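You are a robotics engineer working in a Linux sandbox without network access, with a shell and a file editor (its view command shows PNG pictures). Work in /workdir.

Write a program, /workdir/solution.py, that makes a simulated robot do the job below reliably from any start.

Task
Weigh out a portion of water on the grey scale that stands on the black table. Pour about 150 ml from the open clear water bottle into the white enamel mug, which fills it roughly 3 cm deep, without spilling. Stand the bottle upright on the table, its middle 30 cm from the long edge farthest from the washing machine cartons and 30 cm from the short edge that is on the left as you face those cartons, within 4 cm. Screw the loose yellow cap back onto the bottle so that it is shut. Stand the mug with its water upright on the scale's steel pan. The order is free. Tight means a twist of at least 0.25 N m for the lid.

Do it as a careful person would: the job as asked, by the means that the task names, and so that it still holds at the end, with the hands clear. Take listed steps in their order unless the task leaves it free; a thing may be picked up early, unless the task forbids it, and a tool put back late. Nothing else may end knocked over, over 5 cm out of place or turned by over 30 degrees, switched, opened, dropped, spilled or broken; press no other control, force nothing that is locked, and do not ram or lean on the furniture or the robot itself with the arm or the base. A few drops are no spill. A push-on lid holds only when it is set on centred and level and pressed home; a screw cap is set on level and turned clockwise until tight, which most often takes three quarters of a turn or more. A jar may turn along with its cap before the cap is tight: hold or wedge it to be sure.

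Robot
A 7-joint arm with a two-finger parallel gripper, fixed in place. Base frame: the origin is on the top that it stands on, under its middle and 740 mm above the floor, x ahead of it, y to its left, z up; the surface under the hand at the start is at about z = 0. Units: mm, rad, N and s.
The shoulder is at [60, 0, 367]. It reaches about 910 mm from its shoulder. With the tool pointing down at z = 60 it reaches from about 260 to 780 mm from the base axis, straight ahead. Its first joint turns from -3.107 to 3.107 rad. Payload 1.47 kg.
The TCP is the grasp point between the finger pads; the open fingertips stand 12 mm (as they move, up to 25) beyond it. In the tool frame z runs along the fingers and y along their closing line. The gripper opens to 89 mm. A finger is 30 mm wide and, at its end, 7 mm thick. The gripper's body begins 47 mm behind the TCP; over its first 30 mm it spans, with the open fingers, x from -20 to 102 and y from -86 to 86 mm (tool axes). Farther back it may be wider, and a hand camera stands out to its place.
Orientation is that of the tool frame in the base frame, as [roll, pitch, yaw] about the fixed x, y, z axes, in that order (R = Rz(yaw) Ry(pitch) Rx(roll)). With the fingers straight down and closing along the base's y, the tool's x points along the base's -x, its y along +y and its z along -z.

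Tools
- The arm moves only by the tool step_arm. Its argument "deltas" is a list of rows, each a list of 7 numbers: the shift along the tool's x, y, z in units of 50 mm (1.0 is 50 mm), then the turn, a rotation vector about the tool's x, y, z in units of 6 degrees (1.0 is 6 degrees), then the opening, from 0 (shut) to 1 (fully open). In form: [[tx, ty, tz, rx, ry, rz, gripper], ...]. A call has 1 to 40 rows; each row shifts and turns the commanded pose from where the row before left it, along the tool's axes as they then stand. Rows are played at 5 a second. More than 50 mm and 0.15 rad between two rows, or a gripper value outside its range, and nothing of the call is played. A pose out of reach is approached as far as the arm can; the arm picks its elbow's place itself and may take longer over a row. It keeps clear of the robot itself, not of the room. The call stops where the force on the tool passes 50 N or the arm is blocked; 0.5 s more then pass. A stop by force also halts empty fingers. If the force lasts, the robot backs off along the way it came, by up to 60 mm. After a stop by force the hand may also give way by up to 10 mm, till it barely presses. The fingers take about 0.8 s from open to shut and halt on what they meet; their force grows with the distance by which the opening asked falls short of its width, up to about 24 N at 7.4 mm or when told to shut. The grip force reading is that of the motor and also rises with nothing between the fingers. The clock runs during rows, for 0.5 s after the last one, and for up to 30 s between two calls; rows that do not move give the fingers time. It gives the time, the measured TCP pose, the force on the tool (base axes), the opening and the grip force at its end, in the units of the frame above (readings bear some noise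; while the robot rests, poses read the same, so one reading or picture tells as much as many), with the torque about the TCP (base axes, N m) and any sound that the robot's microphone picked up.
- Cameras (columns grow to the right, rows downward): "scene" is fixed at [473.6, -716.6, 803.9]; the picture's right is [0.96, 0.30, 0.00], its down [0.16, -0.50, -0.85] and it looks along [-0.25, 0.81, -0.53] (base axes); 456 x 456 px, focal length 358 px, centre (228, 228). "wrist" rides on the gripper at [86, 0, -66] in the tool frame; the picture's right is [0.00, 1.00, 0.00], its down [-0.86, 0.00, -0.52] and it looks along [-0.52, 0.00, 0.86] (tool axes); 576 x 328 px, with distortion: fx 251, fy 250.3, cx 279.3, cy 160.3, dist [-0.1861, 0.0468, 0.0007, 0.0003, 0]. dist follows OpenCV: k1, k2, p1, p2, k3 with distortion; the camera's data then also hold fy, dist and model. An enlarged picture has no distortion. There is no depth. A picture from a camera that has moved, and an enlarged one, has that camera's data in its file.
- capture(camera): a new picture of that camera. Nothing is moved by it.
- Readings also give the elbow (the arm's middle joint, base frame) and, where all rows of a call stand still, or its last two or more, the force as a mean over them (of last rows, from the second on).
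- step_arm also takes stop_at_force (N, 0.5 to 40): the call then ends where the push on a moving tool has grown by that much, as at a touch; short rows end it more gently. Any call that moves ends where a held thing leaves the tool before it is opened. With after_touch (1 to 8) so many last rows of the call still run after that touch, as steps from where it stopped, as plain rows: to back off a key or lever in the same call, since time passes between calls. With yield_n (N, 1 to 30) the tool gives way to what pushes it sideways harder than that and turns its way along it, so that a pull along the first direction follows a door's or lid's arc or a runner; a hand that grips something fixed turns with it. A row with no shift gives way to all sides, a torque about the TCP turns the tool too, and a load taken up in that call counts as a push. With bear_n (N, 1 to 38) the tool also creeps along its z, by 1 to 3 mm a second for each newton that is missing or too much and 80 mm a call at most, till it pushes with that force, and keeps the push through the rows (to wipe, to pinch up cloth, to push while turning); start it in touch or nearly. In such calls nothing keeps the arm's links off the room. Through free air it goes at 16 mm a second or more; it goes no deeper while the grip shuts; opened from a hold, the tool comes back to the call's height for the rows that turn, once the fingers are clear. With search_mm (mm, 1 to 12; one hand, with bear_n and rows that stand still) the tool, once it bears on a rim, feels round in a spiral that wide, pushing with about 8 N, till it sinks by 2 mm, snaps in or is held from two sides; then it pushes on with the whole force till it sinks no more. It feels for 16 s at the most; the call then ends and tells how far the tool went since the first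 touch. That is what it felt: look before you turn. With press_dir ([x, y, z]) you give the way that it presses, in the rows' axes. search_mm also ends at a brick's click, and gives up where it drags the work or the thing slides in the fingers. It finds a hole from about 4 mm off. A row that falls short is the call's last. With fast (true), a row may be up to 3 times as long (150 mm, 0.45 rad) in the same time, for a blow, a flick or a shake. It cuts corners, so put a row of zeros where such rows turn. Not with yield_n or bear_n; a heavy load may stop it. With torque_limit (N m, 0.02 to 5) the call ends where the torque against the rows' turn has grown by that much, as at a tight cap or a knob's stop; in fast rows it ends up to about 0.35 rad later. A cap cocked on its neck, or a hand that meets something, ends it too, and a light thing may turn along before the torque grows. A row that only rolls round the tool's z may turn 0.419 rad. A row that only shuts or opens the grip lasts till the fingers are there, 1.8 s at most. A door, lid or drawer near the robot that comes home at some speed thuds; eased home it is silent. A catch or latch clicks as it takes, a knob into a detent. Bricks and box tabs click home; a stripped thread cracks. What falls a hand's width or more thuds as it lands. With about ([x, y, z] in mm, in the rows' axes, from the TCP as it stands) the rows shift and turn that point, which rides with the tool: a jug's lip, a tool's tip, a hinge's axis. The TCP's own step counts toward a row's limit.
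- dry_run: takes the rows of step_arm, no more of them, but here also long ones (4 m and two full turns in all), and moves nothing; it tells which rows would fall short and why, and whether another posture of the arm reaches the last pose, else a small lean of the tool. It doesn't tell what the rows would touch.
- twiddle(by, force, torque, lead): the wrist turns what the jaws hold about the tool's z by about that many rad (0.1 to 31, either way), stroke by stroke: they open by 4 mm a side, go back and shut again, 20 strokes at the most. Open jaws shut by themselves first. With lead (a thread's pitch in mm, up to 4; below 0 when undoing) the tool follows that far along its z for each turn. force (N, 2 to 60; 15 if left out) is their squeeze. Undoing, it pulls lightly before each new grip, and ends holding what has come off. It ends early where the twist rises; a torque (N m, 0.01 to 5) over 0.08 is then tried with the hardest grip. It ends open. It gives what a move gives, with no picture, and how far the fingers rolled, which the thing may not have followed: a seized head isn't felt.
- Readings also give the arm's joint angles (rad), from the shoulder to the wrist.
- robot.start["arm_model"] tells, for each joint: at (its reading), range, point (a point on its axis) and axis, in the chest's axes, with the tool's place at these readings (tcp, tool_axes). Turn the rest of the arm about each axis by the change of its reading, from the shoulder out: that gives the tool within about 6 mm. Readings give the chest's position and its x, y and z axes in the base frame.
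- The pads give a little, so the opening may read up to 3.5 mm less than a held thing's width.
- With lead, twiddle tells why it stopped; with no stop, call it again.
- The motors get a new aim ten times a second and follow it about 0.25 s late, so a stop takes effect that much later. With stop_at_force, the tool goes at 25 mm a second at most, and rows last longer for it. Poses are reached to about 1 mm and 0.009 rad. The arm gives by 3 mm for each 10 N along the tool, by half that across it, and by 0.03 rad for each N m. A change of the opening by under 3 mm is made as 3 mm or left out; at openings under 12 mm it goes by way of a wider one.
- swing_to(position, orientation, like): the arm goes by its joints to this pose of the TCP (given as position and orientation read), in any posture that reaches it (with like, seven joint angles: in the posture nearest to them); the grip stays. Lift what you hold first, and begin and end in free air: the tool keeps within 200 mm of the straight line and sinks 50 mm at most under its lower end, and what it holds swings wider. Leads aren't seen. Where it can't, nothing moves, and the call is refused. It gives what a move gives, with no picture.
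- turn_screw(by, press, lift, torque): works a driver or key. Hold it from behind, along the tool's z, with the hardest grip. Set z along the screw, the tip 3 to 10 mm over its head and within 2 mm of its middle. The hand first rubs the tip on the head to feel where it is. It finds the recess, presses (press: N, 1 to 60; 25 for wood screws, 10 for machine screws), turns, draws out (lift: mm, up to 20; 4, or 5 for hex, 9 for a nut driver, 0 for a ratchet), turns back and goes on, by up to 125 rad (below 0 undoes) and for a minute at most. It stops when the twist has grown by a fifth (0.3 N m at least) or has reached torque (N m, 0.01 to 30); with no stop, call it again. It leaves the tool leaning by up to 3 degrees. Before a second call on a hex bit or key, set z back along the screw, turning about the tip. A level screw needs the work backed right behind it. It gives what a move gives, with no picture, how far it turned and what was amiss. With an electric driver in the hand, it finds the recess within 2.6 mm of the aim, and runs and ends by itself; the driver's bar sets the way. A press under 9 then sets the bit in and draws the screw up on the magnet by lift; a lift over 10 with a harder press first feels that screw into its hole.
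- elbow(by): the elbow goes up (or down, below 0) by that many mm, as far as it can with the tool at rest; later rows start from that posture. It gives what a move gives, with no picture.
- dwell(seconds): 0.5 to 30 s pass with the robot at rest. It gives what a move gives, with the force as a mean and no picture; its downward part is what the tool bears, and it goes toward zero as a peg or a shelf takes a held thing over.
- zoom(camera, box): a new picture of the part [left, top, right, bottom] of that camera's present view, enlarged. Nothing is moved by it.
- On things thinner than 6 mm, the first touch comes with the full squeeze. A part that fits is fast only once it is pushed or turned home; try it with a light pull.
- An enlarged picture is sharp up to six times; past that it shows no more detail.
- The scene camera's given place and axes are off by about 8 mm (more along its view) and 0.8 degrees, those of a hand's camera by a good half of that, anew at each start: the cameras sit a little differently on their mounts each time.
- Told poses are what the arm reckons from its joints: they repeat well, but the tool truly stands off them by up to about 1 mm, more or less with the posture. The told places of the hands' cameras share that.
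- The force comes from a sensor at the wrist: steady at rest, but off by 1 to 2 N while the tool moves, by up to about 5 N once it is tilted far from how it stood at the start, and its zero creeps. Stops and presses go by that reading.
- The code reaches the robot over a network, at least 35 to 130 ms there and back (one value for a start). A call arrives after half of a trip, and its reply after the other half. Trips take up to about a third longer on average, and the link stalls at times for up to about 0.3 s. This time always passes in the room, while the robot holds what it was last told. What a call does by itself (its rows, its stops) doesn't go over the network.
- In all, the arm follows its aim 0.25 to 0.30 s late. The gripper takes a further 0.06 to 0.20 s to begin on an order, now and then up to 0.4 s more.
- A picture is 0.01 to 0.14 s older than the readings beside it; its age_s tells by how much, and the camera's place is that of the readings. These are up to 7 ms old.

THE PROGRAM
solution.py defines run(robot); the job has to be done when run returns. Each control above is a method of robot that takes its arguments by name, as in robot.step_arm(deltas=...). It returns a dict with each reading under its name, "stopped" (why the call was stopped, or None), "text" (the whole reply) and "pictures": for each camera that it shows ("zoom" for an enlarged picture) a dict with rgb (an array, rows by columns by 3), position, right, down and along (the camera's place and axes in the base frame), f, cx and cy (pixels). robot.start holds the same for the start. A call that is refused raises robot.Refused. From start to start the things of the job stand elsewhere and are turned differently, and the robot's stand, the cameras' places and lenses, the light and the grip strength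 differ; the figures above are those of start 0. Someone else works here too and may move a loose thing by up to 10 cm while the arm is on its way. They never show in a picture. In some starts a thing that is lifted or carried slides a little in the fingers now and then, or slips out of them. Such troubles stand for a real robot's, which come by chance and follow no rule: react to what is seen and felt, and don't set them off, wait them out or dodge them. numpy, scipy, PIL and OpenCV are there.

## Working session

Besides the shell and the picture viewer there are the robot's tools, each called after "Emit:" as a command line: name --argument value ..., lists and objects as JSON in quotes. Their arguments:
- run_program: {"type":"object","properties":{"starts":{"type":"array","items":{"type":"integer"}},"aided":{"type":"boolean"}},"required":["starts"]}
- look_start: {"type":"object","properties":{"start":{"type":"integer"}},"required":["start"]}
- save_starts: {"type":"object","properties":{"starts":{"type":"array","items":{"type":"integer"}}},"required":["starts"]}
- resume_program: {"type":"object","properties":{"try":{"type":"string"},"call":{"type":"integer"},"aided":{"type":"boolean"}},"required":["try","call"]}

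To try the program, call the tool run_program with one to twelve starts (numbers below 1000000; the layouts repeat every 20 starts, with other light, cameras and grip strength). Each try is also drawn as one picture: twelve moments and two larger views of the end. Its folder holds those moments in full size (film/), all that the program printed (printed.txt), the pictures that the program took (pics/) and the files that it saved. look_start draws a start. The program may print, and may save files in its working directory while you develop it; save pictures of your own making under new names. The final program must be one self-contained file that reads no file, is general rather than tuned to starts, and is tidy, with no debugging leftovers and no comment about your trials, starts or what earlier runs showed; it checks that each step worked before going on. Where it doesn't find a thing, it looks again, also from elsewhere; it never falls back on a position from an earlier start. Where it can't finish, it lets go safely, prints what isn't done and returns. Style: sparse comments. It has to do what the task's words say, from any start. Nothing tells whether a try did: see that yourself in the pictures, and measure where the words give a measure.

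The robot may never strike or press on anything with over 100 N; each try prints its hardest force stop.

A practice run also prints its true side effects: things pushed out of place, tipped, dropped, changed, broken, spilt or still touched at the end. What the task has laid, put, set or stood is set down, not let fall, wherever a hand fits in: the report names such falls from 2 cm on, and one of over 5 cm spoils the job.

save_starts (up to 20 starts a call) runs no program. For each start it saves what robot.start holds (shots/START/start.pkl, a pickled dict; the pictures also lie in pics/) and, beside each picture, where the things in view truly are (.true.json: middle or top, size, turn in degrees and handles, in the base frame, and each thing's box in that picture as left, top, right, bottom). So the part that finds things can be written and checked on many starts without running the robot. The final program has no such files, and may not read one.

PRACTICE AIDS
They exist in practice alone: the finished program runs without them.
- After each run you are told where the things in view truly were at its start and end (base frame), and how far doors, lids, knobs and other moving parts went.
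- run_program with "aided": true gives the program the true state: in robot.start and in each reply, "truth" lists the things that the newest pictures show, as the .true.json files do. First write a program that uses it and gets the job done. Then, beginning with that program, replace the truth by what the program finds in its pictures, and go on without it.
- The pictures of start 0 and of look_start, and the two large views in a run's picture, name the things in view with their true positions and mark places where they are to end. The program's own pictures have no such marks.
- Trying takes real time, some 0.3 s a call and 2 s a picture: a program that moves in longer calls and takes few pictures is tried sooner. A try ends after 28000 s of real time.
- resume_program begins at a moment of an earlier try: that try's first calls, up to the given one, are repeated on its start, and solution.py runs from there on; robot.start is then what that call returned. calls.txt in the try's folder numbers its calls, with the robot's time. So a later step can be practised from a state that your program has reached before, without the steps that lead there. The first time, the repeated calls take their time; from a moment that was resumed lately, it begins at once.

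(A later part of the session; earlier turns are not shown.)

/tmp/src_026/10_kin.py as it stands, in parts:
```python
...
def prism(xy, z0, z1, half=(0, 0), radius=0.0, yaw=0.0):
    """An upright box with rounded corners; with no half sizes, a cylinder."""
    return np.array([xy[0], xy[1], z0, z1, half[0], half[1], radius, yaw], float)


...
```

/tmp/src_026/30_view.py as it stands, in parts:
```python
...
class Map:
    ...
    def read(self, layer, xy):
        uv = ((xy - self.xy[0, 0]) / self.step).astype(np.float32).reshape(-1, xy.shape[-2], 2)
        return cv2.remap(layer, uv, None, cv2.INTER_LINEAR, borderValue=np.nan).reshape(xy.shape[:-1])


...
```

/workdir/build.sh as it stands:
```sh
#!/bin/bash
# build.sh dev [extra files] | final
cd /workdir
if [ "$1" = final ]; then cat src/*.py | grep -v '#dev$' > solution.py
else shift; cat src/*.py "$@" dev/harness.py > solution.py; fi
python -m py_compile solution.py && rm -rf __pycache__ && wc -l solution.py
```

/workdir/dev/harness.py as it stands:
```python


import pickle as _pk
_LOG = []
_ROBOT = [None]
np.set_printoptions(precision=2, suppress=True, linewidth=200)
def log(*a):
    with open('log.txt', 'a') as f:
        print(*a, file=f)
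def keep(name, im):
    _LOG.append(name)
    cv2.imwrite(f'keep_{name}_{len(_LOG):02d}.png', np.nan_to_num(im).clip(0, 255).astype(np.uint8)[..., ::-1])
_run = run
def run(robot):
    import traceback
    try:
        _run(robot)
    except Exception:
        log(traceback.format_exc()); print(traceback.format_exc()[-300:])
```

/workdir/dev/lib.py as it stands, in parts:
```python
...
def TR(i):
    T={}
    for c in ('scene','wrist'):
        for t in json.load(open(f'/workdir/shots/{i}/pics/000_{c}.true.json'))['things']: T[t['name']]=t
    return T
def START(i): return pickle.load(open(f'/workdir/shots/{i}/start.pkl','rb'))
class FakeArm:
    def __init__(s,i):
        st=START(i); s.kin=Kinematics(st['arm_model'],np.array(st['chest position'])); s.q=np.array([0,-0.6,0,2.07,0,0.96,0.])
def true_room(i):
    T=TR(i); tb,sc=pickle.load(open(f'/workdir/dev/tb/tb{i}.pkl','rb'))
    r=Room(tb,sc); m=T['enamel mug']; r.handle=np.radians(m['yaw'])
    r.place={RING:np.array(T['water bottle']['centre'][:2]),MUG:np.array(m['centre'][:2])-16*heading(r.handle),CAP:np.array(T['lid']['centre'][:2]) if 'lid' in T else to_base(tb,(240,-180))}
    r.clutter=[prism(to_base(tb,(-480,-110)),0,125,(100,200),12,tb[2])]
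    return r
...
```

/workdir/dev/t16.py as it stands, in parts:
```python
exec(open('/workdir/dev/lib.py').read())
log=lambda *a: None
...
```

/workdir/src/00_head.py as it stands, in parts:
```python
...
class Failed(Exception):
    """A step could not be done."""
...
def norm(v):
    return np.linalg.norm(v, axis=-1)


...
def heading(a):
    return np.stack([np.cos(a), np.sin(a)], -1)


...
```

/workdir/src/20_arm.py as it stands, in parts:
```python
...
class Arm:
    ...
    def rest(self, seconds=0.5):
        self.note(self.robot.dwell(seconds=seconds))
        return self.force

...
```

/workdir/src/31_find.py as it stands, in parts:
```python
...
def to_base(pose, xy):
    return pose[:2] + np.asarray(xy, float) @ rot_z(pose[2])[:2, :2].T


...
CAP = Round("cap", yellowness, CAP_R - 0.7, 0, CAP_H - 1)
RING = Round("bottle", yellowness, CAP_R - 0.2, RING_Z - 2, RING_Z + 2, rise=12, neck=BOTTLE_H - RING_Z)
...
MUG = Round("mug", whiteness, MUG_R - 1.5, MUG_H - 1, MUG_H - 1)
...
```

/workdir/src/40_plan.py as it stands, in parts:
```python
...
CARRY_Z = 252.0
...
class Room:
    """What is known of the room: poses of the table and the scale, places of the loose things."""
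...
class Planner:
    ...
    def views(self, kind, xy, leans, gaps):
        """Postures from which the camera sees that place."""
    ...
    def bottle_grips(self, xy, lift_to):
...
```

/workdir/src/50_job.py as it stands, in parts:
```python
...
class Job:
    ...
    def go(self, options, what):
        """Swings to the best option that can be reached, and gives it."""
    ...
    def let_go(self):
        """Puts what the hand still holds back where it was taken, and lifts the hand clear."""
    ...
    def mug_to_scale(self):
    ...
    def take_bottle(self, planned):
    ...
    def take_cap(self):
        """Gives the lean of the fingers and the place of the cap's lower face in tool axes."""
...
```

Emit:
resume_program --try "030_start9" --call 109 --aided true

```text
start 9: the program ran to its end; ended at 181 s after 19 calls; force stops 0; side effects: mug tipped; picture: runs/031_start9/film.png
truly, at the start (base frame, mm): water bottle middle [258.0, 146.0, 107.0], turned 47.0 degrees; enamel mug middle [457.0, 51.0, 40.0], turned -173.0 degrees; shop scale pan top [450.0, -224.0, 105.0], turned -180.0 degrees; shop scale tare button middle [390.0, -60.0, 64.0], slid to -0.0 (shut 0.0, open 2.0)
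truly, at the end (base frame, mm): water bottle middle [258.0, 146.0, 107.0], turned 47.0 degrees; enamel mug middle [546.0, 181.0, 35.0], turned 112.0 degrees; shop scale pan top [450.0, -224.0, 105.0], turned -180.0 degrees; shop scale tare button middle [390.0, -60.0, 64.0], slid to -0.0 (shut 0.0, open 2.0); shop scale middle [450.0, -204.0, 210.0], turned -180.0 degrees; lid middle [210.0, 30.0, 7.0], turned 0.0 degrees; clear tape end middle [853.0, 80.0, 36.0], turned to 0.0 degrees (shut 0.0, open 140.0); eighth clear tape length middle [856.0, 101.0, 36.0], turned to 0.0 degrees (shut 0.0, open 140.0); seventh clear tape length middle [866.0, 120.0, 36.0], turned to 0.0 degrees (shut 0.0, open 140.0); clear tape roll middle [910.0, 83.0, 36.0], turned 0.0 degrees; orange tape gun middle [938.0, -94.0, 42.0], turned 0.0 degrees
truly, parts that move: shop scale tare button slides from 0 (shut) to 2 (open) mm: -0 at the start, -0 to -0 on the way, -0 at the end; eighth clear tape length turns from 0 (shut) to 140 (open) degrees: 0 at the start, 0 to 0 on the way, 0 at the end; orange gun hub spring slides from 0 (shut) to 4 (open) mm: -0 at the start, -0 to -0 on the way, -0 at the end; clear tape end turns from 0 (shut) to 140 (open) degrees: 0 at the start, 0 to 0 on the way, 0 at the end; seventh clear tape length turns from 0 (shut) to 140 (open) degrees: 0 at the start, 0 to 0 on the way, 0 at the end
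False [512.6  56.9  65.7] (array([457.,  51.,  40.]), 0, -173.0)
7.5 [-0.27 -0.07  0.61] [ 0.04  0.2  -0.02] (array([460.,  51.,  40.]), 1, -172.0)
79.5 7.5 (array([461.,  51.,  53.]), 2, -172.0)
stopped in row 8: the held thing left the tool; the commanded pose is now the measured one
172.3 164.2 0.0 (array([546., 181.,  35.]), 88, 112.0)
175.1 164.2 0.0 (array([546., 181.,  35.]), 88, 112.0)
177.8 164.2 0.0 (array([546., 181.,  35.]), 88, 112.0)
180.5 164.2 0.0 (array([546., 181.,  35.]), 88, 112.0)
```

```bash
cd /workdir; python - <<'EOF'
exec(open('/workdir/dev/lib.py').read())
rows=[]
for i in range(20):
    r=true_room(i); rows.append([r.table.round(4).tolist(),r.scale.round(4).tolist(),[r.place[k].round(1).tolist() for k in (MUG,RING,CAP)],round(float(r.handle),3),START(i)['position']])
    print(i,rows[-1][2],rows[-1][4])
open('/workdir/dev/rooms.py','w').write('ROOMS='+repr(rows)+'\n')
print(json.dumps(TR(1)['enamel mug']),json.dumps(TR(1)['lid']))
EOF
```

```text
0 [[368.1, 61.1], [573.0, 250.0], [490.0, 120.0]] [460.5, -48.5, 391.1]
1 [[292.0, 108.6], [659.0, 149.0], [440.0, 120.0]] [459.2, -58.7, 371.8]
2 [[499.2, -378.5], [405.0, -42.0], [436.3, -201.9]] [223.9, -368.2, 431.4]
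3 [[296.4, 63.4], [630.0, -14.0], [488.0, 72.0]] [410.3, 341.7, 389.5]
4 [[343.3, -22.3], [543.0, -36.0], [440.0, 120.0]] [415.2, 204.2, 359.5]
5 [[512.2, -159.1], [383.0, 57.0], [240.0, -56.0]] [434.0, 13.3, 363.3]
6 [[534.3, 174.3], [610.0, 278.0], [490.0, 70.0]] [443.9, 51.3, 441.9]
7 [[583.4, 284.5], [537.0, 149.0], [462.2, 150.6]] [478.2, -4.6, 438.2]
8 [[469.5, 374.9], [411.0, 758.0], [433.7, 681.9]] [347.5, 320.1, 443.7]
9 [[472.9, 52.9], [258.0, 146.0], [210.1, 31.7]] [400.7, 231.7, 394.0]
10 [[439.0, 246.2], [605.0, 54.0], [486.1, 111.5]] [168.6, 428.8, 425.5]
11 [[497.5, -33.9], [530.0, 80.0], [433.9, 116.5]] [369.4, 385.6, 381.6]
12 [[392.3, 278.1], [731.0, 155.0], [490.0, 120.0]] [461.9, -29.8, 353.5]
13 [[668.9, 53.3], [361.0, 288.0], [463.8, 150.8]] [228.4, 404.8, 366.5]
14 [[581.1, 102.5], [701.0, 99.0], [481.9, 59.3]] [250.5, 329.8, 343.9]
15 [[630.9, 13.5], [556.0, 236.0], [450.6, 164.0]] [383.7, -75.2, 450.4]
16 [[673.6, -1.6], [194.0, 240.0], [452.0, 156.0]] [445.2, 54.3, 393.1]
17 [[382.6, 247.9], [194.0, -295.0], [196.7, 29.9]] [390.7, -247.2, 399.6]
18 [[507.7, -155.3], [284.0, 62.0], [247.6, -53.0]] [387.0, 60.5, 452.2]
19 [[250.1, 201.7], [715.0, 109.0], [490.0, 70.0]] [458.8, -64.5, 357.0]
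{"name": "enamel mug", "centre": [299.0, 123.0, 40.0], "size": [118.0, 86.0, 80.0], "yaw": 64.0, "tilt": 0, "foot_top_z": [0.0, 80.0], "handles": [[324.0, 174.0, 51.0]], "box": [366, -21, 450, 6]} {"name": "lid", "centre": [440.0, 120.0, 7.0], "size": [32.0, 32.0, 13.0], "yaw": 180.0, "tilt": 0, "foot_top_z": [0.0, 13.0], "box": [374, 55, 395, 75]}
```

```bash
cd /workdir; cat > dev/x3.py <<'EOF'


NAMES={'mug':'enamel mug','bottle':'water bottle','cap':'lid'}
def truth_job(robot):
    job=Job(robot); arm=job.arm
    T={x['name']:x for x in robot.start['truth']}
    def miss(r): return sum(norm(np.array(T[n]['centre'][:2])-r[2][k]) for k,n in enumerate(('enamel mug','water bottle')) if n in T)
    r=min(ROOMS,key=miss); room=job.room=Room(np.array(r[0]),np.array(r[1])); room.handle=r[3]
    room.place={k:np.array(x) for k,x in zip((MUG,RING,CAP),r[2])}
    room.clutter=[prism(to_base(room.table,(-480,-110)),0,125,(100,200),12,room.table[2])]
    job.plan=Planner(arm,room)
    def true(kind,cam='wrist'):
        return {x['name']:x for x in robot.capture(camera=cam)['truth']}.get(NAMES[kind.name])
    def see(kind,guess=None,reach=0):
        t=true(kind)
        if t is None or t['tilt']>20: return None
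        xy=np.array(t['centre'][:2])
        if kind is MUG: room.handle=np.radians(t['yaw']); xy=xy-16*heading(room.handle)
        d=norm(xy-room.place[kind]); room.place[kind]=xy; return d
    job.see=see; job.gone=lambda kind: False; job.true=true; job.check_grip=lambda: None
    return job
def run(robot):
    job=truth_job(robot); arm=job.arm; out=[]
    def bottle():
        c=job.take_bottle(lambda: job.plan.bottle_grips(job.room.place[RING],CARRY_Z)); arm.rest(3); job.let_go()
    def cap():
        job.take_cap(); arm.rest(3); job.let_go()
    for kind,f in ((MUG,job.mug_to_scale),(RING,bottle),(CAP,cap)):
        try: f()
        except Failed as t:
            arm.rest(2); x=job.true(kind) or job.true(kind,'scene')
            log('LOST',kind.name,str(t)[:60],arm.p,x and (x['centre'],x['tilt'],x['yaw']),round(arm.clock))
            if x: job.room.place[kind]=np.array(x['centre'][:2])
            job.let_go()
EOF
./build.sh dev dev/rooms.py dev/x3.py
```

```text
1975 solution.py
```

Emit:
run_program --starts '[20,21,22,23,24,25,26,27,28,29,30,31]' --aided true

```text
start 20: the program ran to its end; ended at 135 s after 83 calls; force stops 0; side effects: none; picture: runs/032_start20/film.png
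truly, at the start (base frame, mm): water bottle middle [573.0, 250.0, 107.0], turned -31.0 degrees; enamel mug middle [370.0, 77.0, 40.0], turned 83.0 degrees; lid middle [490.0, 120.0, 7.0], turned 180.0 degrees
truly, at the end (base frame, mm): water bottle middle [575.0, 252.0, 107.0], turned -30.0 degrees; enamel mug middle [256.0, 404.0, 145.0], turned 67.0 degrees; lid middle [489.0, 119.0, 7.0], turned 177.0 degrees; shop scale middle [250.0, 387.0, 210.0], turned 0.0 degrees
truly, parts that move: orange gun hub spring slides from 0 (shut) to 4 (open) mm: -0 at the start, -0 to -0 on the way, -0 at the end; orange gun brake knob turns from 0 (shut) to 180 (open) degrees: 0 at the start, 0 to 0 on the way, 0 at the end; shop scale tare button slides from 0 (shut) to 2 (open) mm: -0 at the start, -0 to -0 on the way, -0 at the end

start 21: the program ran to its end; ended at 147 s after 84 calls; force stops 0; side effects: none; picture: runs/032_start21/film.png
truly, at the start (base frame, mm): water bottle middle [659.0, 149.0, 107.0], turned -25.0 degrees; enamel mug middle [299.0, 123.0, 40.0], turned 64.0 degrees; shop scale pan top [200.0, 445.0, 105.0], turned 0.0 degrees; shop scale tare button middle [260.0, 281.0, 64.0], slid to -0.0 (shut 0.0, open 2.0); lid middle [440.0, 120.0, 7.0], turned 180.0 degrees; shop scale middle [200.0, 425.0, 210.0], turned 0.0 degrees
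truly, at the end (base frame, mm): water bottle middle [659.0, 149.0, 107.0], turned -23.0 degrees; enamel mug middle [193.0, 441.0, 145.0], turned 125.0 degrees; shop scale pan top [200.0, 445.0, 105.0], turned 0.0 degrees; lid middle [440.0, 121.0, 7.0], turned 180.0 degrees; shop scale tare button middle [260.0, 281.0, 64.0], slid to -0.0 (shut 0.0, open 2.0); shop scale middle [200.0, 425.0, 210.0], turned 0.0 degrees
truly, parts that move: shop scale tare button slides from 0 (shut) to 2 (open) mm: -0 at the start, -0 to -0 on the way, -0 at the end

start 22: the program ran to its end; ended at 170 s after 106 calls; force stops 0; side effects: none; picture: runs/032_start22/film.png
truly, at the start (base frame, mm): water bottle middle [405.0, -42.0, 107.0], turned 59.0 degrees; enamel mug middle [515.0, -382.0, 40.0], turned -9.0 degrees; shop scale pan top [192.0, -450.0, 105.0], turned 90.0 degrees; shop scale tare button middle [355.0, -390.0, 64.0], slid to -0.0 (shut 0.0, open 2.0); lid middle [430.0, -210.0, 7.0], turned -90.0 degrees; shop scale middle [212.0, -450.0, 210.0], turned 90.0 degrees
truly, at the end (base frame, mm): water bottle middle [406.0, -44.0, 107.0], turned 59.0 degrees; enamel mug middle [213.0, -451.0, 145.0], turned -106.0 degrees; shop scale pan top [192.0, -450.0, 105.0], turned 90.0 degrees; lid middle [430.0, -209.0, 7.0], turned -93.0 degrees; shop scale tare button middle [355.0, -390.0, 64.0], slid to -0.0 (shut 0.0, open 2.0); shop scale middle [212.0, -450.0, 210.0], turned 90.0 degrees
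truly, parts that move: shop scale tare button slides from 0 (shut) to 2 (open) mm: -0 at the start, -0 to -0 on the way, -0 at the end

start 23: the program ran to its end; ended at 133 s after 81 calls; force stops 0; side effects: none; picture: runs/032_start23/film.png
truly, at the start (base frame, mm): water bottle middle [630.0, -14.0, 107.0], turned -99.0 degrees; enamel mug middle [300.0, 79.0, 40.0], turned 77.0 degrees; shop scale pan top [250.0, 450.0, 105.0], turned 0.0 degrees; shop scale tare button middle [310.0, 286.0, 64.0], slid to -0.0 (shut 0.0, open 2.0); lid middle [490.0, 70.0, 7.0], turned 180.0 degrees
truly, at the end (base frame, mm): water bottle middle [629.0, -12.0, 107.0], turned -99.0 degrees; enamel mug middle [398.0, 90.0, 40.0], turned 74.0 degrees; packing table top [250.0, 245.0, 0.0], turned 180.0 degrees; shop scale pan top [250.0, 450.0, 105.0], turned 0.0 degrees; lid middle [492.0, 69.0, 7.0], turned -180.0 degrees
truly, parts that move: shop scale tare button slides from 0 (shut) to 2 (open) mm: -0 at the start, -0 to -0 on the way, -0 at the end

start 24: the program ran to its end; ended at 150 s after 83 calls; force stops 0; side effects: none; picture: runs/032_start24/film.png
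truly, at the start (base frame, mm): water bottle middle [543.0, -36.0, 107.0], turned -121.0 degrees; enamel mug middle [340.0, -38.0, 40.0], turned -102.0 degrees; shop scale pan top [200.0, 475.0, 105.0], turned 0.0 degrees; lid middle [440.0, 120.0, 7.0], turned 180.0 degrees; shop scale tare button middle [260.0, 311.0, 64.0], slid to -0.0 (shut 0.0, open 2.0)
truly, at the end (base frame, mm): water bottle middle [543.0, -36.0, 107.0], turned -120.0 degrees; enamel mug middle [203.0, 468.0, 145.0], turned 61.0 degrees; lid middle [441.0, 120.0, 7.0], turned 180.0 degrees
truly, parts that move: shop scale tare button slides from 0 (shut) to 2 (open) mm: -0 at the start, -0 to -0 on the way, -0 at the end; orange gun brake knob turns from 0 (shut) to 180 (open) degrees: 0 at the start, 0 to 0 on the way, 0 at the end

start 25: the program ran to its end; ended at 140 s after 80 calls; force stops 0; side effects: none; picture: runs/032_start25/film.png
truly, at the start (base frame, mm): water bottle middle [383.0, 57.0, 107.0], turned -128.0 degrees; enamel mug middle [497.0, -164.0, 40.0], turned -162.0 degrees; shop scale pan top [230.0, -406.0, 105.0], turned 135.0 degrees; lid middle [240.0, -56.0, 7.0], turned -45.0 degrees
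truly, at the end (base frame, mm): water bottle middle [384.0, 59.0, 107.0], turned -129.0 degrees; enamel mug middle [526.0, -154.0, 40.0], turned -164.0 degrees; shop scale pan top [230.0, -406.0, 105.0], turned 135.0 degrees; lid middle [240.0, -56.0, 7.0], turned -53.0 degrees; shop scale tare button middle [303.0, -248.0, 64.0], slid to -0.0 (shut 0.0, open 2.0); shop scale middle [244.0, -392.0, 210.0], turned 135.0 degrees
truly, parts that move: eighth clear tape length turns from 0 (shut) to 140 (open) degrees: 0 at the start, 0 to 0 on the way, 0 at the end; clear tape end turns from 0 (shut) to 140 (open) degrees: 0 at the start, 0 to 0 on the way, 0 at the end; seventh clear tape length turns from 0 (shut) to 140 (open) degrees: 0 at the start, 0 to 0 on the way, 0 at the end; shop scale tare button slides from 0 (shut) to 2 (open) mm: -0 at the start, -0 to -0 on the way, -0 at the end

start 26: the program ran to its end; ended at 152 s after 84 calls; force stops 0; side effects: none; picture: runs/032_start26/film.png
truly, at the start (base frame, mm): water bottle middle [610.0, 278.0, 107.0], turned 174.0 degrees; enamel mug middle [550.0, 171.0, 40.0], turned -12.0 degrees; packing table top [250.0, 245.0, 0.0], turned 180.0 degrees; shop scale pan top [250.0, 447.0, 105.0], turned 0.0 degrees; shop scale tare button middle [310.0, 283.0, 64.0], slid to -0.0 (shut 0.0, open 2.0); lid middle [490.0, 70.0, 7.0], turned 180.0 degrees
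truly, at the end (base frame, mm): water bottle middle [611.0, 280.0, 107.0], turned 174.0 degrees; enamel mug middle [265.0, 445.0, 145.0], turned 63.0 degrees; shop scale pan top [250.0, 447.0, 105.0], turned 0.0 degrees; lid middle [492.0, 70.0, 7.0], turned -177.0 degrees
truly, parts that move: shop scale tare button slides from 0 (shut) to 2 (open) mm: -0 at the start, -0 to -0 on the way, -0 at the end

start 27: the program ran to its end; ended at 166 s after 98 calls; force stops 0; side effects: none; picture: runs/032_start27/film.png
truly, at the start (base frame, mm): water bottle middle [537.0, 149.0, 107.0], turned -43.0 degrees; enamel mug middle [597.0, 276.0, 40.0], turned -32.0 degrees; shop scale pan top [458.0, -178.0, 105.0], turned 135.0 degrees; shop scale middle [472.0, -164.0, 210.0], turned 135.0 degrees; shop scale tare button middle [531.0, -20.0, 64.0], slid to -0.0 (shut 0.0, open 2.0)
truly, at the end (base frame, mm): water bottle middle [537.0, 149.0, 107.0], turned -43.0 degrees; enamel mug middle [482.0, -174.0, 145.0], turned -33.0 degrees; shop scale pan top [458.0, -178.0, 105.0], turned 135.0 degrees; lid middle [453.0, 156.0, 7.0], turned -45.0 degrees; shop scale tare button middle [531.0, -20.0, 64.0], slid to -0.0 (shut 0.0, open 2.0); shop scale middle [472.0, -164.0, 210.0], turned 135.0 degrees
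truly, parts that move: shop scale tare button slides from 0 (shut) to 2 (open) mm: -0 at the start, -0 to -0 on the way, -0 at the end

start 28: the program ran to its end; ended at 152 s after 86 calls; force stops 0; side effects: none; picture: runs/032_start28/film.png
truly, at the start (base frame, mm): water bottle middle [411.0, 758.0, 107.0], turned 104.0 degrees; enamel mug middle [485.0, 379.0, 40.0], turned 15.0 degrees; shop scale pan top [192.0, 450.0, 105.0], turned 90.0 degrees; shop scale middle [212.0, 450.0, 210.0], turned 90.0 degrees; shop scale tare button middle [356.0, 510.0, 64.0], slid to -0.0 (shut 0.0, open 2.0)
truly, at the end (base frame, mm): water bottle middle [411.0, 758.0, 107.0], turned 104.0 degrees; enamel mug middle [223.0, 453.0, 145.0], turned 58.0 degrees; lid middle [431.0, 689.0, 7.0], turned -90.0 degrees; shop scale middle [212.0, 450.0, 210.0], turned 90.0 degrees
truly, parts that move: shop scale tare button slides from 0 (shut) to 2 (open) mm: -0 at the start, -0 to -0 on the way, -0 at the end; orange gun hub spring slides from 0 (shut) to 4 (open) mm: -0 at the start, -0 to -0 on the way, -0 at the end; orange gun brake knob turns from 0 (shut) to 180 (open) degrees: 0 at the start, 0 to 0 on the way, 0 at the end; clear tape end turns from 0 (shut) to 140 (open) degrees: 0 at the start, 0 to 0 on the way, 0 at the end; eighth clear tape length turns from 0 (shut) to 140 (open) degrees: 0 at the start, 0 to 0 on the way, 0 at the end; seventh clear tape length turns from 0 (shut) to 140 (open) degrees: 0 at the start, 0 to 0 on the way, 0 at the end; orange gun hub turns from 0 (shut) to 360 (open) degrees: -0 at the start, -0 to -0 on the way, -0 at the end; orange gun tape guide turns from 0 (shut) to 38 (open) degrees: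 -0.2 at the start, -0.2 to -0.2 on the way, -0.2 at the end

start 29: the program ran to its end; ended at 153 s after 81 calls; force stops 0; side effects: none; picture: runs/032_start29/film.png
truly, at the start (base frame, mm): water bottle middle [258.0, 146.0, 107.0], turned 47.0 degrees; enamel mug middle [457.0, 51.0, 40.0], turned -173.0 degrees; shop scale pan top [450.0, -224.0, 105.0], turned -180.0 degrees; shop scale middle [450.0, -204.0, 210.0], turned -180.0 degrees; shop scale tare button middle [390.0, -60.0, 64.0], slid to -0.0 (shut 0.0, open 2.0)
truly, at the end (base frame, mm): water bottle middle [256.0, 146.0, 107.0], turned 48.0 degrees; enamel mug middle [449.0, -215.0, 145.0], turned -40.0 degrees; lid middle [210.0, 30.0, 7.0], turned 0.0 degrees; shop scale tare button middle [390.0, -60.0, 64.0], slid to -0.0 (shut 0.0, open 2.0); shop scale middle [450.0, -204.0, 210.0], turned -180.0 degrees
truly, parts that move: shop scale tare button slides from 0 (shut) to 2 (open) mm: -0 at the start, -0 to -0 on the way, -0 at the end; sixth clear tape length turns from 0 (shut) to 140 (open) degrees: 0 at the start, 0 to 0 on the way, 0 at the end; clear tape end turns from 0 (shut) to 140 (open) degrees: 0 at the start, 0 to 0 on the way, 0 at the end; eighth clear tape length turns from 0 (shut) to 140 (open) degrees: 0 at the start, 0 to 0 on the way, 0 at the end; seventh clear tape length turns from 0 (shut) to 140 (open) degrees: 0 at the start, 0 to 0 on the way, 0 at the end; fifth clear tape length turns from 0 (shut) to 140 (open) degrees: -0 at the start, -0 to -0 on the way, -0 at the end; fourth clear tape length turns from 0 (shut) to 140 (open) degrees: 0 at the start, 0 to 0 on the way, 0 at the end; orange gun hub spring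 slides from 0 (shut) to 4 (open) mm: -0 at the start, -0 to -0 on the way, -0 at the end

start 30: the program ran to its end; ended at 144 s after 85 calls; force stops 0; side effects: none; picture: runs/032_start30/film.png
truly, at the start (base frame, mm): water bottle middle [605.0, 54.0, 107.0], turned 132.0 degrees; enamel mug middle [434.0, 261.0, 40.0], turned 112.0 degrees; packing table top [250.0, 295.0, 0.0], turned 180.0 degrees; shop scale pan top [250.0, 571.0, 105.0], turned 0.0 degrees; shop scale tare button middle [310.0, 407.0, 64.0], slid to -0.0 (shut 0.0, open 2.0); shop scale middle [250.0, 551.0, 210.0], turned 0.0 degrees
truly, at the end (base frame, mm): water bottle middle [605.0, 54.0, 107.0], turned 134.0 degrees; enamel mug middle [348.0, 265.0, 40.0], turned 112.0 degrees; packing table top [250.0, 295.0, 0.0], turned 180.0 degrees; shop scale pan top [250.0, 571.0, 105.0], turned 0.0 degrees; lid middle [490.0, 120.0, 7.0], turned 180.0 degrees
truly, parts that move: shop scale tare button slides from 0 (shut) to 2 (open) mm: -0 at the start, -0 to -0 on the way, -0 at the end

start 31: the program ran to its end; ended at 153 s after 83 calls; force stops 0; side effects: none; picture: runs/032_start31/film.png
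truly, at the start (base frame, mm): water bottle middle [530.0, 80.0, 107.0], turned -96.0 degrees; enamel mug middle [505.0, -48.0, 40.0], turned -62.0 degrees; shop scale pan top [200.0, 403.0, 105.0], turned 0.0 degrees; shop scale tare button middle [260.0, 239.0, 64.0], slid to -0.0 (shut 0.0, open 2.0); lid middle [440.0, 120.0, 7.0], turned 180.0 degrees; shop scale middle [200.0, 383.0, 210.0], turned 0.0 degrees
truly, at the end (base frame, mm): water bottle middle [530.0, 77.0, 107.0], turned -105.0 degrees; enamel mug middle [192.0, 396.0, 145.0], turned 134.0 degrees; shop scale pan top [200.0, 403.0, 105.0], turned 0.0 degrees; lid middle [439.0, 119.0, 7.0], turned -177.0 degrees; shop scale tare button middle [260.0, 239.0, 64.0], slid to -0.0 (shut 0.0, open 2.0); shop scale middle [200.0, 383.0, 210.0], turned 0.0 degrees
truly, parts that move: shop scale tare button slides from 0 (shut) to 2 (open) mm: -0 at the start, -0 to -0 on the way, -0 at the end
```

```bash
cd /workdir; grep -E "LOST|^down mug|approach|Traceback" runs/032*/log.txt | sed -e 's/runs.032_//; s/.log.txt//; s/  */ /g' | cut -c1-170
```

```text
start20:down mug True [225.8 362.3 194.3] [ 0.15 -0.22 -1.38] 8.8 0.0
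start20:LOST cap stopped in row 8: the held thing left the tool; the commande [488.2 119.9 188.3] ([489.0, 119.0, 7.0], 0, 177.0) 131
start21:down mug True [236.1 434. 193.9] [ 0.04 0.09 -0.14] 7.9 0.0
start22:approach broken off mug 3
start22:down mug True [ 232.8 -410.1 204.6] [0.23 0.15 0.03] 7.7 0.0
start22:approach broken off cap 0
start23:LOST mug the mug is not between the fingers [328.5 38. 82.9] ([398.0, 90.0, 40.0], 0, 74.0) 27
start24:down mug True [179.6 422.9 202.2] [ 0.19 -0.21 -1.28] 8.6 0.0
start25:LOST mug stopped in row 5: the held thing left the tool; the commande [ 550.9 -146.5 149.3] ([526.0, -154.0, 40.0], 0, -164.0) 30
start25:LOST cap stopped in row 18: the held thing left the tool; the command [240.4 -55.8 54.5] ([240.0, -56.0, 7.0], 0, -53.0) 134
start26:down mug True [241.4 398.9 194.9] [ 0.19 0.05 -1.45] 8.5 0.0
start27:down mug True [ 457.6 -131.3 193.7] [ 0.14 -0.33 -0.42] 8.5 0.0
start27:approach broken off cap 0
start28:down mug True [235.7 410.6 193.2] [ 0.09 0.06 -0.38] 8.3 0.0
start29:down mug True [ 415.9 -189.5 208. ] [-0.43 -0.08 -0.58] 7.9 0.0
start30:LOST mug the mug is not between the fingers [427. 207.7 81.7] ([348.0, 265.0, 40.0], 0, 112.0) 20
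start30:approach broken off cap 0
start31:down mug True [236.5 396.2 193.6] [-0.26 0.03 -0.43] 8.3 0.0
```

```bash
cd /workdir; python - <<'EOF'
s=open('dev/x3.py').read()
i=s.index('def run(robot):')
s=s[:i]+'''def run(robot):
    job=truth_job(robot); arm=job.arm; room=job.room
    def bottle():
        c=job.take_bottle(lambda: job.plan.bottle_grips(job.room.place[RING],CARRY_Z)); arm.rest(8); job.let_go()
    def mug():
        job.mug_to_scale()
    def cap():
        lean,offset=job.take_cap(); t0=arm.clock
        c=job.go(job.plan.views(RING,room.place[RING],[np.degrees(lean)],[30]),'x'); arm.rest(10)
        if arm.width<20: raise Failed('late %.0f'%(arm.clock-t0))
        job.let_go()
    for kind,f in ((MUG,mug),(RING,bottle),(CAP,cap),(CAP,cap),(MUG,mug)):
        try: job.see(kind); f()
        except Failed as t:
            arm.rest(2); x=job.true(kind) or job.true(kind,'scene')
            log('LOST',kind.name,str(t)[:40],arm.p,x and (x['centre'],x['tilt'],x['yaw']),round(arm.clock))
            if not x or x['tilt']>20: return
            job.room.place[kind]=np.array(x['centre'][:2])
            job.let_go()
'''
open('dev/x3.py','w').write(s)
EOF
./build.sh dev dev/rooms.py dev/x3.py
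```

```text
1981 solution.py
```

Emit:
run_program --starts '[32,33,34,35,36,37,38,39,40,41,43,44]' --aided true

```text
start 32: the program ran to its end; ended at 273 s after 151 calls; force stops 0; side effects: none; picture: runs/033_start32/film.png
truly, at the start (base frame, mm): water bottle middle [731.0, 155.0, 107.0], turned -85.0 degrees; enamel mug middle [408.0, 275.0, 40.0], turned -11.0 degrees; packing table top [250.0, 295.0, 0.0], turned 180.0 degrees; shop scale pan top [250.0, 599.0, 98.0], turned 0.0 degrees
truly, at the end (base frame, mm): water bottle middle [732.0, 157.0, 107.0], turned -85.0 degrees; enamel mug middle [246.0, 589.0, 138.0], turned 65.0 degrees; packing table top [250.0, 295.0, 0.0], turned 180.0 degrees; shop scale pan top [250.0, 599.0, 98.0], turned 0.0 degrees; shop scale middle [250.0, 584.0, 204.0], turned 0.0 degrees; shop scale tare button middle [310.0, 433.0, 65.0], slid to -0.0 (shut 0.0, open 2.0)
truly, parts that move: shop scale tare button slides from 0 (shut) to 2 (open) mm: -0 at the start, -0 to -0 on the way, -0 at the end; orange gun brake knob turns from 0 (shut) to 180 (open) degrees: 0 at the start, 0 to 0 on the way, 0 at the end; orange gun hub turns from 0 (shut) to 360 (open) degrees: -0 at the start, -0 to -0 on the way, -0 at the end

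start 33: the program ran to its end; ended at 281 s after 156 calls; force stops 0; side effects: none; picture: runs/033_start33/film.png
truly, at the start (base frame, mm): water bottle middle [361.0, 289.0, 107.0], turned 33.0 degrees; enamel mug middle [658.0, 66.0, 40.0], turned 133.0 degrees; shop scale pan top [442.0, -194.0, 105.0], turned 135.0 degrees
truly, at the end (base frame, mm): water bottle middle [363.0, 287.0, 107.0], turned 36.0 degrees; enamel mug middle [460.0, -198.0, 145.0], turned -77.0 degrees; shop scale pan top [442.0, -194.0, 105.0], turned 135.0 degrees; shop scale middle [456.0, -180.0, 210.0], turned 135.0 degrees; shop scale tare button middle [515.0, -36.0, 64.0], slid to -0.0 (shut 0.0, open 2.0); lid middle [451.0, 155.0, 7.0], turned -41.0 degrees
truly, parts that move: shop scale tare button slides from 0 (shut) to 2 (open) mm: -0 at the start, -0 to -0 on the way, -0 at the end; clear tape end turns from 0 (shut) to 140 (open) degrees: 0 at the start, 0 to 0 on the way, 0 at the end; eighth clear tape length turns from 0 (shut) to 140 (open) degrees: 0 at the start, 0 to 0 on the way, 0 at the end; seventh clear tape length turns from 0 (shut) to 140 (open) degrees: 0 at the start, 0 to 0 on the way, 0 at the end; sixth clear tape length turns from 0 (shut) to 140 (open) degrees: 0 at the start, 0 to 0 on the way, 0 at the end

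start 34: the program ran to its end; ended at 271 s after 157 calls; force stops 0; side effects: none; picture: runs/033_start34/film.png
truly, at the start (base frame, mm): water bottle middle [701.0, 99.0, 107.0], turned -38.0 degrees; enamel mug middle [585.0, 117.0, 40.0], turned 76.0 degrees; packing table top [250.0, 245.0, 0.0], turned 180.0 degrees; shop scale pan top [250.0, 415.0, 105.0], turned 0.0 degrees; lid middle [490.0, 70.0, 7.0], turned 180.0 degrees
truly, at the end (base frame, mm): water bottle middle [699.0, 96.0, 107.0], turned -40.0 degrees; enamel mug middle [255.0, 408.0, 145.0], turned 74.0 degrees; packing table top [250.0, 245.0, 0.0], turned 180.0 degrees; shop scale pan top [250.0, 415.0, 105.0], turned 0.0 degrees; shop scale middle [250.0, 395.0, 210.0], turned 0.0 degrees; shop scale tare button middle [310.0, 251.0, 64.0], slid to -0.0 (shut 0.0, open 2.0)
truly, parts that move: shop scale tare button slides from 0 (shut) to 2 (open) mm: -0 at the start, -0 to -0 on the way, -0 at the end

start 35: the program ran to its end; ended at 262 s after 141 calls; force stops 0; side effects: none; picture: runs/033_start35/film.png
truly, at the start (base frame, mm): water bottle middle [556.0, 236.0, 107.0], turned 74.0 degrees; enamel mug middle [642.0, 25.0, 40.0], turned 46.0 degrees; shop scale pan top [384.0, -252.0, 105.0], turned 135.0 degrees; lid middle [452.0, 156.0, 7.0], turned -45.0 degrees
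truly, at the end (base frame, mm): water bottle middle [556.0, 234.0, 107.0], turned 74.0 degrees; enamel mug middle [404.0, -247.0, 145.0], turned -61.0 degrees; shop scale pan top [384.0, -252.0, 105.0], turned 135.0 degrees; shop scale middle [398.0, -238.0, 210.0], turned 135.0 degrees; shop scale tare button middle [457.0, -94.0, 64.0], slid to -0.0 (shut 0.0, open 2.0)
truly, parts that move: shop scale tare button slides from 0 (shut) to 2 (open) mm: -0 at the start, -0 to -0 on the way, -0 at the end; clear tape end turns from 0 (shut) to 140 (open) degrees: 0 at the start, 0 to 0 on the way, 0 at the end; eighth clear tape length turns from 0 (shut) to 140 (open) degrees: 0 at the start, 0 to 0 on the way, 0 at the end; seventh clear tape length turns from 0 (shut) to 140 (open) degrees: 0 at the start, 0 to 0 on the way, 0 at the end

start 36: the program ran to its end; ended at 83 s after 51 calls; force stops 1, the hardest at 57 N; side effects: water is still touched; picture: runs/033_start36/film.png
truly, at the start (base frame, mm): water bottle middle [194.0, 240.0, 107.0], turned -129.0 degrees; enamel mug middle [658.0, 1.0, 40.0], turned 167.0 degrees; shop scale pan top [447.0, -190.0, 105.0], turned 135.0 degrees; shop scale middle [461.0, -175.0, 210.0], turned 135.0 degrees; shop scale tare button middle [520.0, -31.0, 64.0], slid to -0.0 (shut 0.0, open 2.0)
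truly, at the end (base frame, mm): water bottle middle [189.0, 240.0, 107.0], turned -134.0 degrees; enamel mug middle [466.0, -189.0, 145.0], turned -87.0 degrees; shop scale pan top [447.0, -190.0, 105.0], turned 135.0 degrees
truly, parts that move: shop scale tare button slides from 0 (shut) to 2 (open) mm: -0 at the start, -0 to -0 on the way, -0 at the end; orange gun hub spring slides from 0 (shut) to 4 (open) mm: -0 at the start, -0 to -0 on the way, -0 at the end
~~~~~~~~^^^^^^^^^^^^^^^^^^^^^^^^^^^^^^^^^^^^^^^^^^^^^^^^^^^^^^
  File "solution.py", line 379, in travel
    raise Stopped(stopped)
<run_path>.Stopped: stopped in row 4: the force on the tool passed its limit at 57 N (the readings are from after the stop); the commanded pose is now the measured one

start 37: the program ran to its end; ended at 303 s after 175 calls; force stops 0; side effects: none; picture: runs/033_start37/film.png
truly, at the start (base frame, mm): water bottle middle [194.0, -295.0, 107.0], turned -24.0 degrees; enamel mug middle [395.0, 258.0, 40.0], turned 39.0 degrees; packing table top [491.0, 74.0, 0.0], turned 45.0 degrees; shop scale pan top [625.0, -59.0, 105.0], turned -135.0 degrees
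truly, at the end (base frame, mm): water bottle middle [195.0, -297.0, 107.0], turned -24.0 degrees; enamel mug middle [625.0, -46.0, 145.0], turned -6.0 degrees; packing table top [491.0, 74.0, 0.0], turned 45.0 degrees; shop scale pan top [625.0, -59.0, 105.0], turned -135.0 degrees; shop scale middle [611.0, -45.0, 210.0], turned -135.0 degrees; shop scale tare button middle [467.0, 14.0, 64.0], slid to -0.0 (shut 0.0, open 2.0)
truly, parts that move: shop scale tare button slides from 0 (shut) to 2 (open) mm: -0 at the start, -0 to -0 on the way, -0 at the end; eighth clear tape length turns from 0 (shut) to 140 (open) degrees: 0 at the start, 0 to 0 on the way, 0 at the end; clear tape end turns from 0 (shut) to 140 (open) degrees: 0 at the start, 0 to 0 on the way, 0 at the end; seventh clear tape length turns from 0 (shut) to 140 (open) degrees: 0 at the start, 0 to 0 on the way, 0 at the end; sixth clear tape length turns from 0 (shut) to 140 (open) degrees: 0 at the start, 0 to 0 on the way, 0 at the end

start 38: the program ran to its end; ended at 270 s after 149 calls; force stops 0; side effects: none; picture: runs/033_start38/film.png
truly, at the start (base frame, mm): water bottle middle [284.0, 62.0, 107.0], turned 48.0 degrees; enamel mug middle [518.0, -143.0, 40.0], turned 50.0 degrees; shop scale pan top [229.0, -407.0, 105.0], turned 135.0 degrees; shop scale middle [243.0, -393.0, 210.0], turned 135.0 degrees; shop scale tare button middle [302.0, -249.0, 64.0], slid to -0.0 (shut 0.0, open 2.0)
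truly, at the end (base frame, mm): water bottle middle [285.0, 64.0, 107.0], turned 47.0 degrees; enamel mug middle [253.0, -400.0, 145.0], turned -53.0 degrees; shop scale pan top [229.0, -407.0, 105.0], turned 135.0 degrees; shop scale middle [243.0, -393.0, 210.0], turned 135.0 degrees; shop scale tare button middle [302.0, -249.0, 64.0], slid to -0.0 (shut 0.0, open 2.0); lid middle [241.0, -56.0, 7.0], turned -45.0 degrees
truly, parts that move: shop scale tare button slides from 0 (shut) to 2 (open) mm: -0 at the start, -0 to -0 on the way, -0 at the end; clear tape end turns from 0 (shut) to 140 (open) degrees: 0 at the start, 0 to 0 on the way, 0 at the end; eighth clear tape length turns from 0 (shut) to 140 (open) degrees: 0 at the start, 0 to 0 on the way, 0 at the end; seventh clear tape length turns from 0 (shut) to 140 (open) degrees: 0 at the start, 0 to 0 on the way, 0 at the end; sixth clear tape length turns from 0 (shut) to 140 (open) degrees: 0 at the start, 0 to 0 on the way, 0 at the end

start 39: the program ran to its end; ended at 265 s after 153 calls; force stops 0; side effects: none; picture: runs/033_start39/film.png
truly, at the start (base frame, mm): water bottle middle [715.0, 109.0, 107.0], turned -86.0 degrees; enamel mug middle [265.0, 196.0, 40.0], turned -21.0 degrees; packing table top [250.0, 245.0, 0.0], turned 180.0 degrees; shop scale pan top [250.0, 546.0, 98.0], turned 0.0 degrees; lid middle [490.0, 70.0, 7.0], turned 180.0 degrees; shop scale tare button middle [310.0, 380.0, 65.0], slid to -0.0 (shut 0.0, open 2.0)
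truly, at the end (base frame, mm): water bottle middle [714.0, 106.0, 107.0], turned -86.0 degrees; enamel mug middle [245.0, 537.0, 138.0], turned 71.0 degrees; packing table top [250.0, 245.0, 0.0], turned 180.0 degrees; shop scale pan top [250.0, 546.0, 98.0], turned 0.0 degrees; shop scale middle [250.0, 530.0, 204.0], turned 0.0 degrees; shop scale tare button middle [310.0, 380.0, 65.0], slid to -0.0 (shut 0.0, open 2.0)
truly, parts that move: shop scale tare button slides from 0 (shut) to 2 (open) mm: -0 at the start, -0 to -0 on the way, -0 at the end; clear tape end turns from 0 (shut) to 140 (open) degrees: 0 at the start, 0 to 0 on the way, 0 at the end; eighth clear tape length turns from 0 (shut) to 140 (open) degrees: 0 at the start, 0 to 0 on the way, 0 at the end; seventh clear tape length turns from 0 (shut) to 140 (open) degrees: 0 at the start, 0 to 0 on the way, 0 at the end; orange gun brake knob turns from 0 (shut) to 180 (open) degrees: 0 at the start, 0 to 0 on the way, 0 at the end

start 40: the program ran to its end; ended at 266 s after 148 calls; force stops 0; side effects: none; picture: runs/033_start40/film.png
truly, at the start (base frame, mm): water bottle middle [573.0, 250.0, 107.0], turned -31.0 degrees; enamel mug middle [370.0, 77.0, 40.0], turned 83.0 degrees; shop scale pan top [250.0, 407.0, 105.0], turned 0.0 degrees; shop scale middle [250.0, 387.0, 210.0], turned 0.0 degrees; shop scale tare button middle [310.0, 243.0, 64.0], slid to -0.0 (shut 0.0, open 2.0)
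truly, at the end (base frame, mm): water bottle middle [573.0, 250.0, 107.0], turned -30.0 degrees; enamel mug middle [258.0, 404.0, 145.0], turned 68.0 degrees; shop scale pan top [250.0, 407.0, 105.0], turned 0.0 degrees; shop scale middle [250.0, 387.0, 210.0], turned 0.0 degrees; shop scale tare button middle [310.0, 243.0, 64.0], slid to -0.0 (shut 0.0, open 2.0); lid middle [490.0, 121.0, 7.0], turned -177.0 degrees
truly, parts that move: shop scale tare button slides from 0 (shut) to 2 (open) mm: -0 at the start, -0 to -0 on the way, -0 at the end

start 41: the program ran to its end; ended at 218 s after 122 calls; force stops 0; side effects: none; picture: runs/033_start41/film.png
truly, at the start (base frame, mm): water bottle middle [659.0, 149.0, 107.0], turned -25.0 degrees; enamel mug middle [299.0, 123.0, 40.0], turned 64.0 degrees; shop scale pan top [200.0, 445.0, 105.0], turned 0.0 degrees
truly, at the end (base frame, mm): water bottle middle [657.0, 150.0, 107.0], turned -24.0 degrees; enamel mug middle [193.0, 441.0, 145.0], turned 124.0 degrees; lid middle [568.0, 156.0, 7.0], turned 62.0 degrees
truly, parts that move: shop scale tare button slides from 0 (shut) to 2 (open) mm: -0 at the start, -0 to -0 on the way, -0 at the end

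start 43: the program ran to its end; ended at 246 s after 140 calls; force stops 0; side effects: none; picture: runs/033_start43/film.png
truly, at the start (base frame, mm): water bottle middle [630.0, -14.0, 107.0], turned -99.0 degrees; enamel mug middle [300.0, 79.0, 40.0], turned 77.0 degrees; shop scale pan top [250.0, 450.0, 105.0], turned 0.0 degrees; lid middle [490.0, 70.0, 7.0], turned 180.0 degrees
truly, at the end (base frame, mm): water bottle middle [629.0, -14.0, 107.0], turned -100.0 degrees; enamel mug middle [258.0, 84.0, 40.0], turned 66.0 degrees; packing table top [250.0, 245.0, 0.0], turned 180.0 degrees; shop scale pan top [250.0, 450.0, 105.0], turned 0.0 degrees; lid middle [491.0, 71.0, 7.0], turned 180.0 degrees; shop scale tare button middle [310.0, 286.0, 64.0], slid to -0.0 (shut 0.0, open 2.0)
truly, parts that move: shop scale tare button slides from 0 (shut) to 2 (open) mm: -0 at the start, -0 to -0 on the way, -0 at the end

start 44: the program ran to its end; ended at 261 s after 146 calls; force stops 0; side effects: none; picture: runs/033_start44/film.png
truly, at the start (base frame, mm): water bottle middle [543.0, -36.0, 107.0], turned -121.0 degrees; enamel mug middle [340.0, -38.0, 40.0], turned -102.0 degrees; shop scale pan top [200.0, 475.0, 105.0], turned 0.0 degrees; shop scale middle [200.0, 455.0, 210.0], turned 0.0 degrees; lid middle [440.0, 120.0, 7.0], turned 180.0 degrees
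truly, at the end (base frame, mm): enamel mug middle [124.0, 505.0, 145.0], turned 63.0 degrees; shop scale pan top [200.0, 475.0, 105.0], turned 0.0 degrees; shop scale middle [200.0, 455.0, 210.0], turned 0.0 degrees; shop scale tare button middle [260.0, 311.0, 64.0], slid to -0.0 (shut 0.0, open 2.0)
truly, parts that move: shop scale tare button slides from 0 (shut) to 2 (open) mm: -0 at the start, -0 to -0 on the way, -0 at the end; orange gun brake knob turns from 0 (shut) to 180 (open) degrees: 0 at the start, 0 to 0 on the way, 0 at the end
```

```bash
cd /workdir; grep -E "LOST|Traceback|Error" runs/033*/log.txt | sed -e 's/runs.033_//; s/.log.txt//; s/  */ /g' | cut -c1-170
```

```text
start34:LOST cap stopped in row 10: the held thing left t [489.9 68.6 153. ] ([489.0, 68.0, 7.0], 0, 174.0) 230
start35:LOST mug the mug is not between the fingers [602.7 -17.1 81.8] ([676.0, 68.0, 40.0], 0, 44.0) 22
start36:LOST bottle stopped in row 8: the held thing left th [193.6 239.2 216. ] ([191.0, 239.0, 110.0], 1, -133.0) 79
start36:Traceback (most recent call last):
start36:Traceback (most recent call last):
start39:LOST cap the held thing left the tool; the comman [491.4 70.5 264.8] ([513.0, -135.0, 7.0], 0, -174.0) 223
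start41:LOST cap late 16 [658.8 148.7 294.6] ([568.0, 156.0, 7.0], 180, 62.0) 218
start43:LOST mug stopped in row 6: the held thing left th [328.8 37.6 164.8] ([324.0, 64.0, 40.0], 0, 67.0) 33
start43:LOST mug the mug is not between the fingers [345.2 18.8 82. ] ([258.0, 84.0, 40.0], 0, 66.0) 241
start44:LOST mug the mug is not between the fingers [176.5 419.4 187.2] ([124.0, 505.0, 145.0], 0, 63.0) 257
```

```bash
cd /workdir; grep -E "held bottle|stop:" runs/033_start36/log.txt | tail -3 | cut -c1-150; grep -E "^(  press|cap top|twists|stroke|locate bottle)" runs/030_start11/log.txt | sed -n '/^stroke/,$p' | sed 's/  */ /g; s/\. / /g' | cut -c1-100 | head -38
```

```text
held bottle 59.9 433 [-0.06  0.02  0.12]
    stop: stopped in row 8: the held thing left the tool; the commanded pose is now the measured one [193.6 239.6 216.8]
    stop: stopped in row 4: the force on the tool passed its limit at 57 N (the readings are from after the stop); the c [192.3 241.6 202. ]
stroke [492.2 400.1 229.7] [-0.01 0.14 0.04] [-0.3 -0.1 5 ] 31.2
locate bottle [492.5 399.5] 0.44 [491.93 400.88 207 ] (15.41, 0.9, 90)
cap top [492.6 401.5 243.1]
 press 3 [492.4 400.5 243.1] [-0.09 0.17] 13.5 [ -0.2 -0.2 2 -30 -10 10 ]
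 press 5 [492.2 400.7 243 ] [ 0.02 -0.11] 13.5 [ 0.4 -0.4 5.8 -30 40 10 ]
 press 12 [492.3 400.4 242.9] [-0.09 0.11] 13.5 [ 0.4 0.6 10.4 20 -50 20 ]
 press 18 [492.3 400.4 242.7] [-0.09 0.23] 13.5 [ 0.3 0.5 17.7 20 -10 10 ]
 press 26 [492.4 400.6 242.3] [ 0.03 -0 ] 14.0 [ -0.3 -0.8 25.2 -20 50 10 ]
 press 33 [492.6 400.4 242.2] [-0.21 0.12] 14.3 [ -0.2 0.4 32.1 -10 40 0 ]
 press 40 [492.9 400.5 242 ] [-0.32 0 ] 15.1 [ -0.8 -0.2 40.7 -20 80 10 ]
 press 42 [492.7 400.2 242 ] [-0.62 0.32] 15.1 [ 0.9 0.1 41.2 -90 0 50 ]
 press 42 [493 399.7 241.9] [-0.98 0.65] 15.6 [ 1.8 0.5 41.4 -70 80 40 ]
 press 42 [493.4 399.6 241.7] [-1.39 0.63] 16.1 [ 0.7 -0.1 41.6 10 60 40 ]
 press 42 [495.2 398.6 242.1] [-1.67 1.28] 14.0 [ -0.4 -0.8 3.8 10 -20 10 ]
 press 8 [495.4 398.6 241.9] [-1.61 1.17] 14.3 [-1 -0.7 7.8 10 60 0 ]
 press 16 [495.1 398.1 241.7] [-1.89 1.35] 14.8 [ 0.1 -0.3 14.6 90 20 -10 ]
 press 23 [495.2 397.9 241.6] [-1.85 1.53] 15.6 [-0 -0.4 21.9 10 80 10 ]
 press 30 [495.6 397.8 241.3] [-2.25 1.65] 16.4 [ -0.4 -0.5 30.9 40 180 20 ]
 press 39 [496.3 397.1 241 ] [-2.69 1.6 ] 16.9 [ -0.2 -0.1 38.6 140 80 10 ]
 press 28 [496.6 396.7 240.8] [-2.74 2.05] 17.7 [ 1.5 -0.3 27.4 20 80 20 ]
 press 14 [496.6 397 241.2] [-3.02 1.93] 16.1 [ 1.4 0.3 14.9 90 -10 -10 ]
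twists [5 4 4 1] True
locate bottle [491.9 400.9] 0.49 [491.87 401.2 207 ] (15.2, 0.94, 90)
cap top [492 401.8 242.8]
 press 3 [491.6 400.9 242.8] [ 0.03 -0.17] 13.5 [-0.2 0.2 2.4 40 30 0 ]
 press 5 [491.4 400.9 242.7] [ 0.21 -0.12] 13.5 [ 0.3 -0.1 6.1 -20 40 0 ]
 press 12 [491.5 400.9 242.6] [0.03 0 ] 13.5 [ 0.2 -0.2 10.9 -30 0 -20 ]
 press 19 [491.6 400.9 242.5] [-0.21 -0.29] 13.5 [ 0.5 0.7 17.5 80 0 -10 ]
 press 25 [491.4 400.8 242.3] [ 0.09 -0.11] 14.0 [ 0.3 0.5 25 30 -50 0 ]
 press 33 [491.2 400.8 242.1] [-0.03 -0 ] 14.8 [ 0.6 0.3 32.2 20 -20 -10 ]
 press 40 [491.3 400.7 242 ] [0.32 0.17] 15.1 [ -0.7 -0.1 40.4 -60 60 -10 ]
 press 42 [491.9 400.9 241.8] [-0.4 0.29] 15.6 [ 0.4 -0.3 42.1 -50 30 40 ]
 press 42 [492.4 400.6 241.7] [-0.91 0.5 ] 15.6 [ 1.1 0.3 41.4 -30 40 30 ]
 press 42 [492.5 400.4 241.5] [-1 0.64] 16.1 [ 0.3 -0.5 42 -40 100 30 ]
 press 42 [493.2 399.8 241.4] [-1.52 1.09] 16.4 [ 0.3 0.1 41.9 30 60 30 ]
 press 42 [494.1 398.6 240.2] [-1.45 1.53] 19.2 [ 2.8 -0.3 39.5 -70 -50 -100 ]
 press 42 [494.4 397.9 240.5] [-1.31 1.64] 16.1 [ 1 -0.9 43.5 -60 60 50 ]
 press 42 [494.7 397.4 240.1] [-1.75 2.11] 17.7 [-0.4 -2.1 41.2 70 50 30 ]
```

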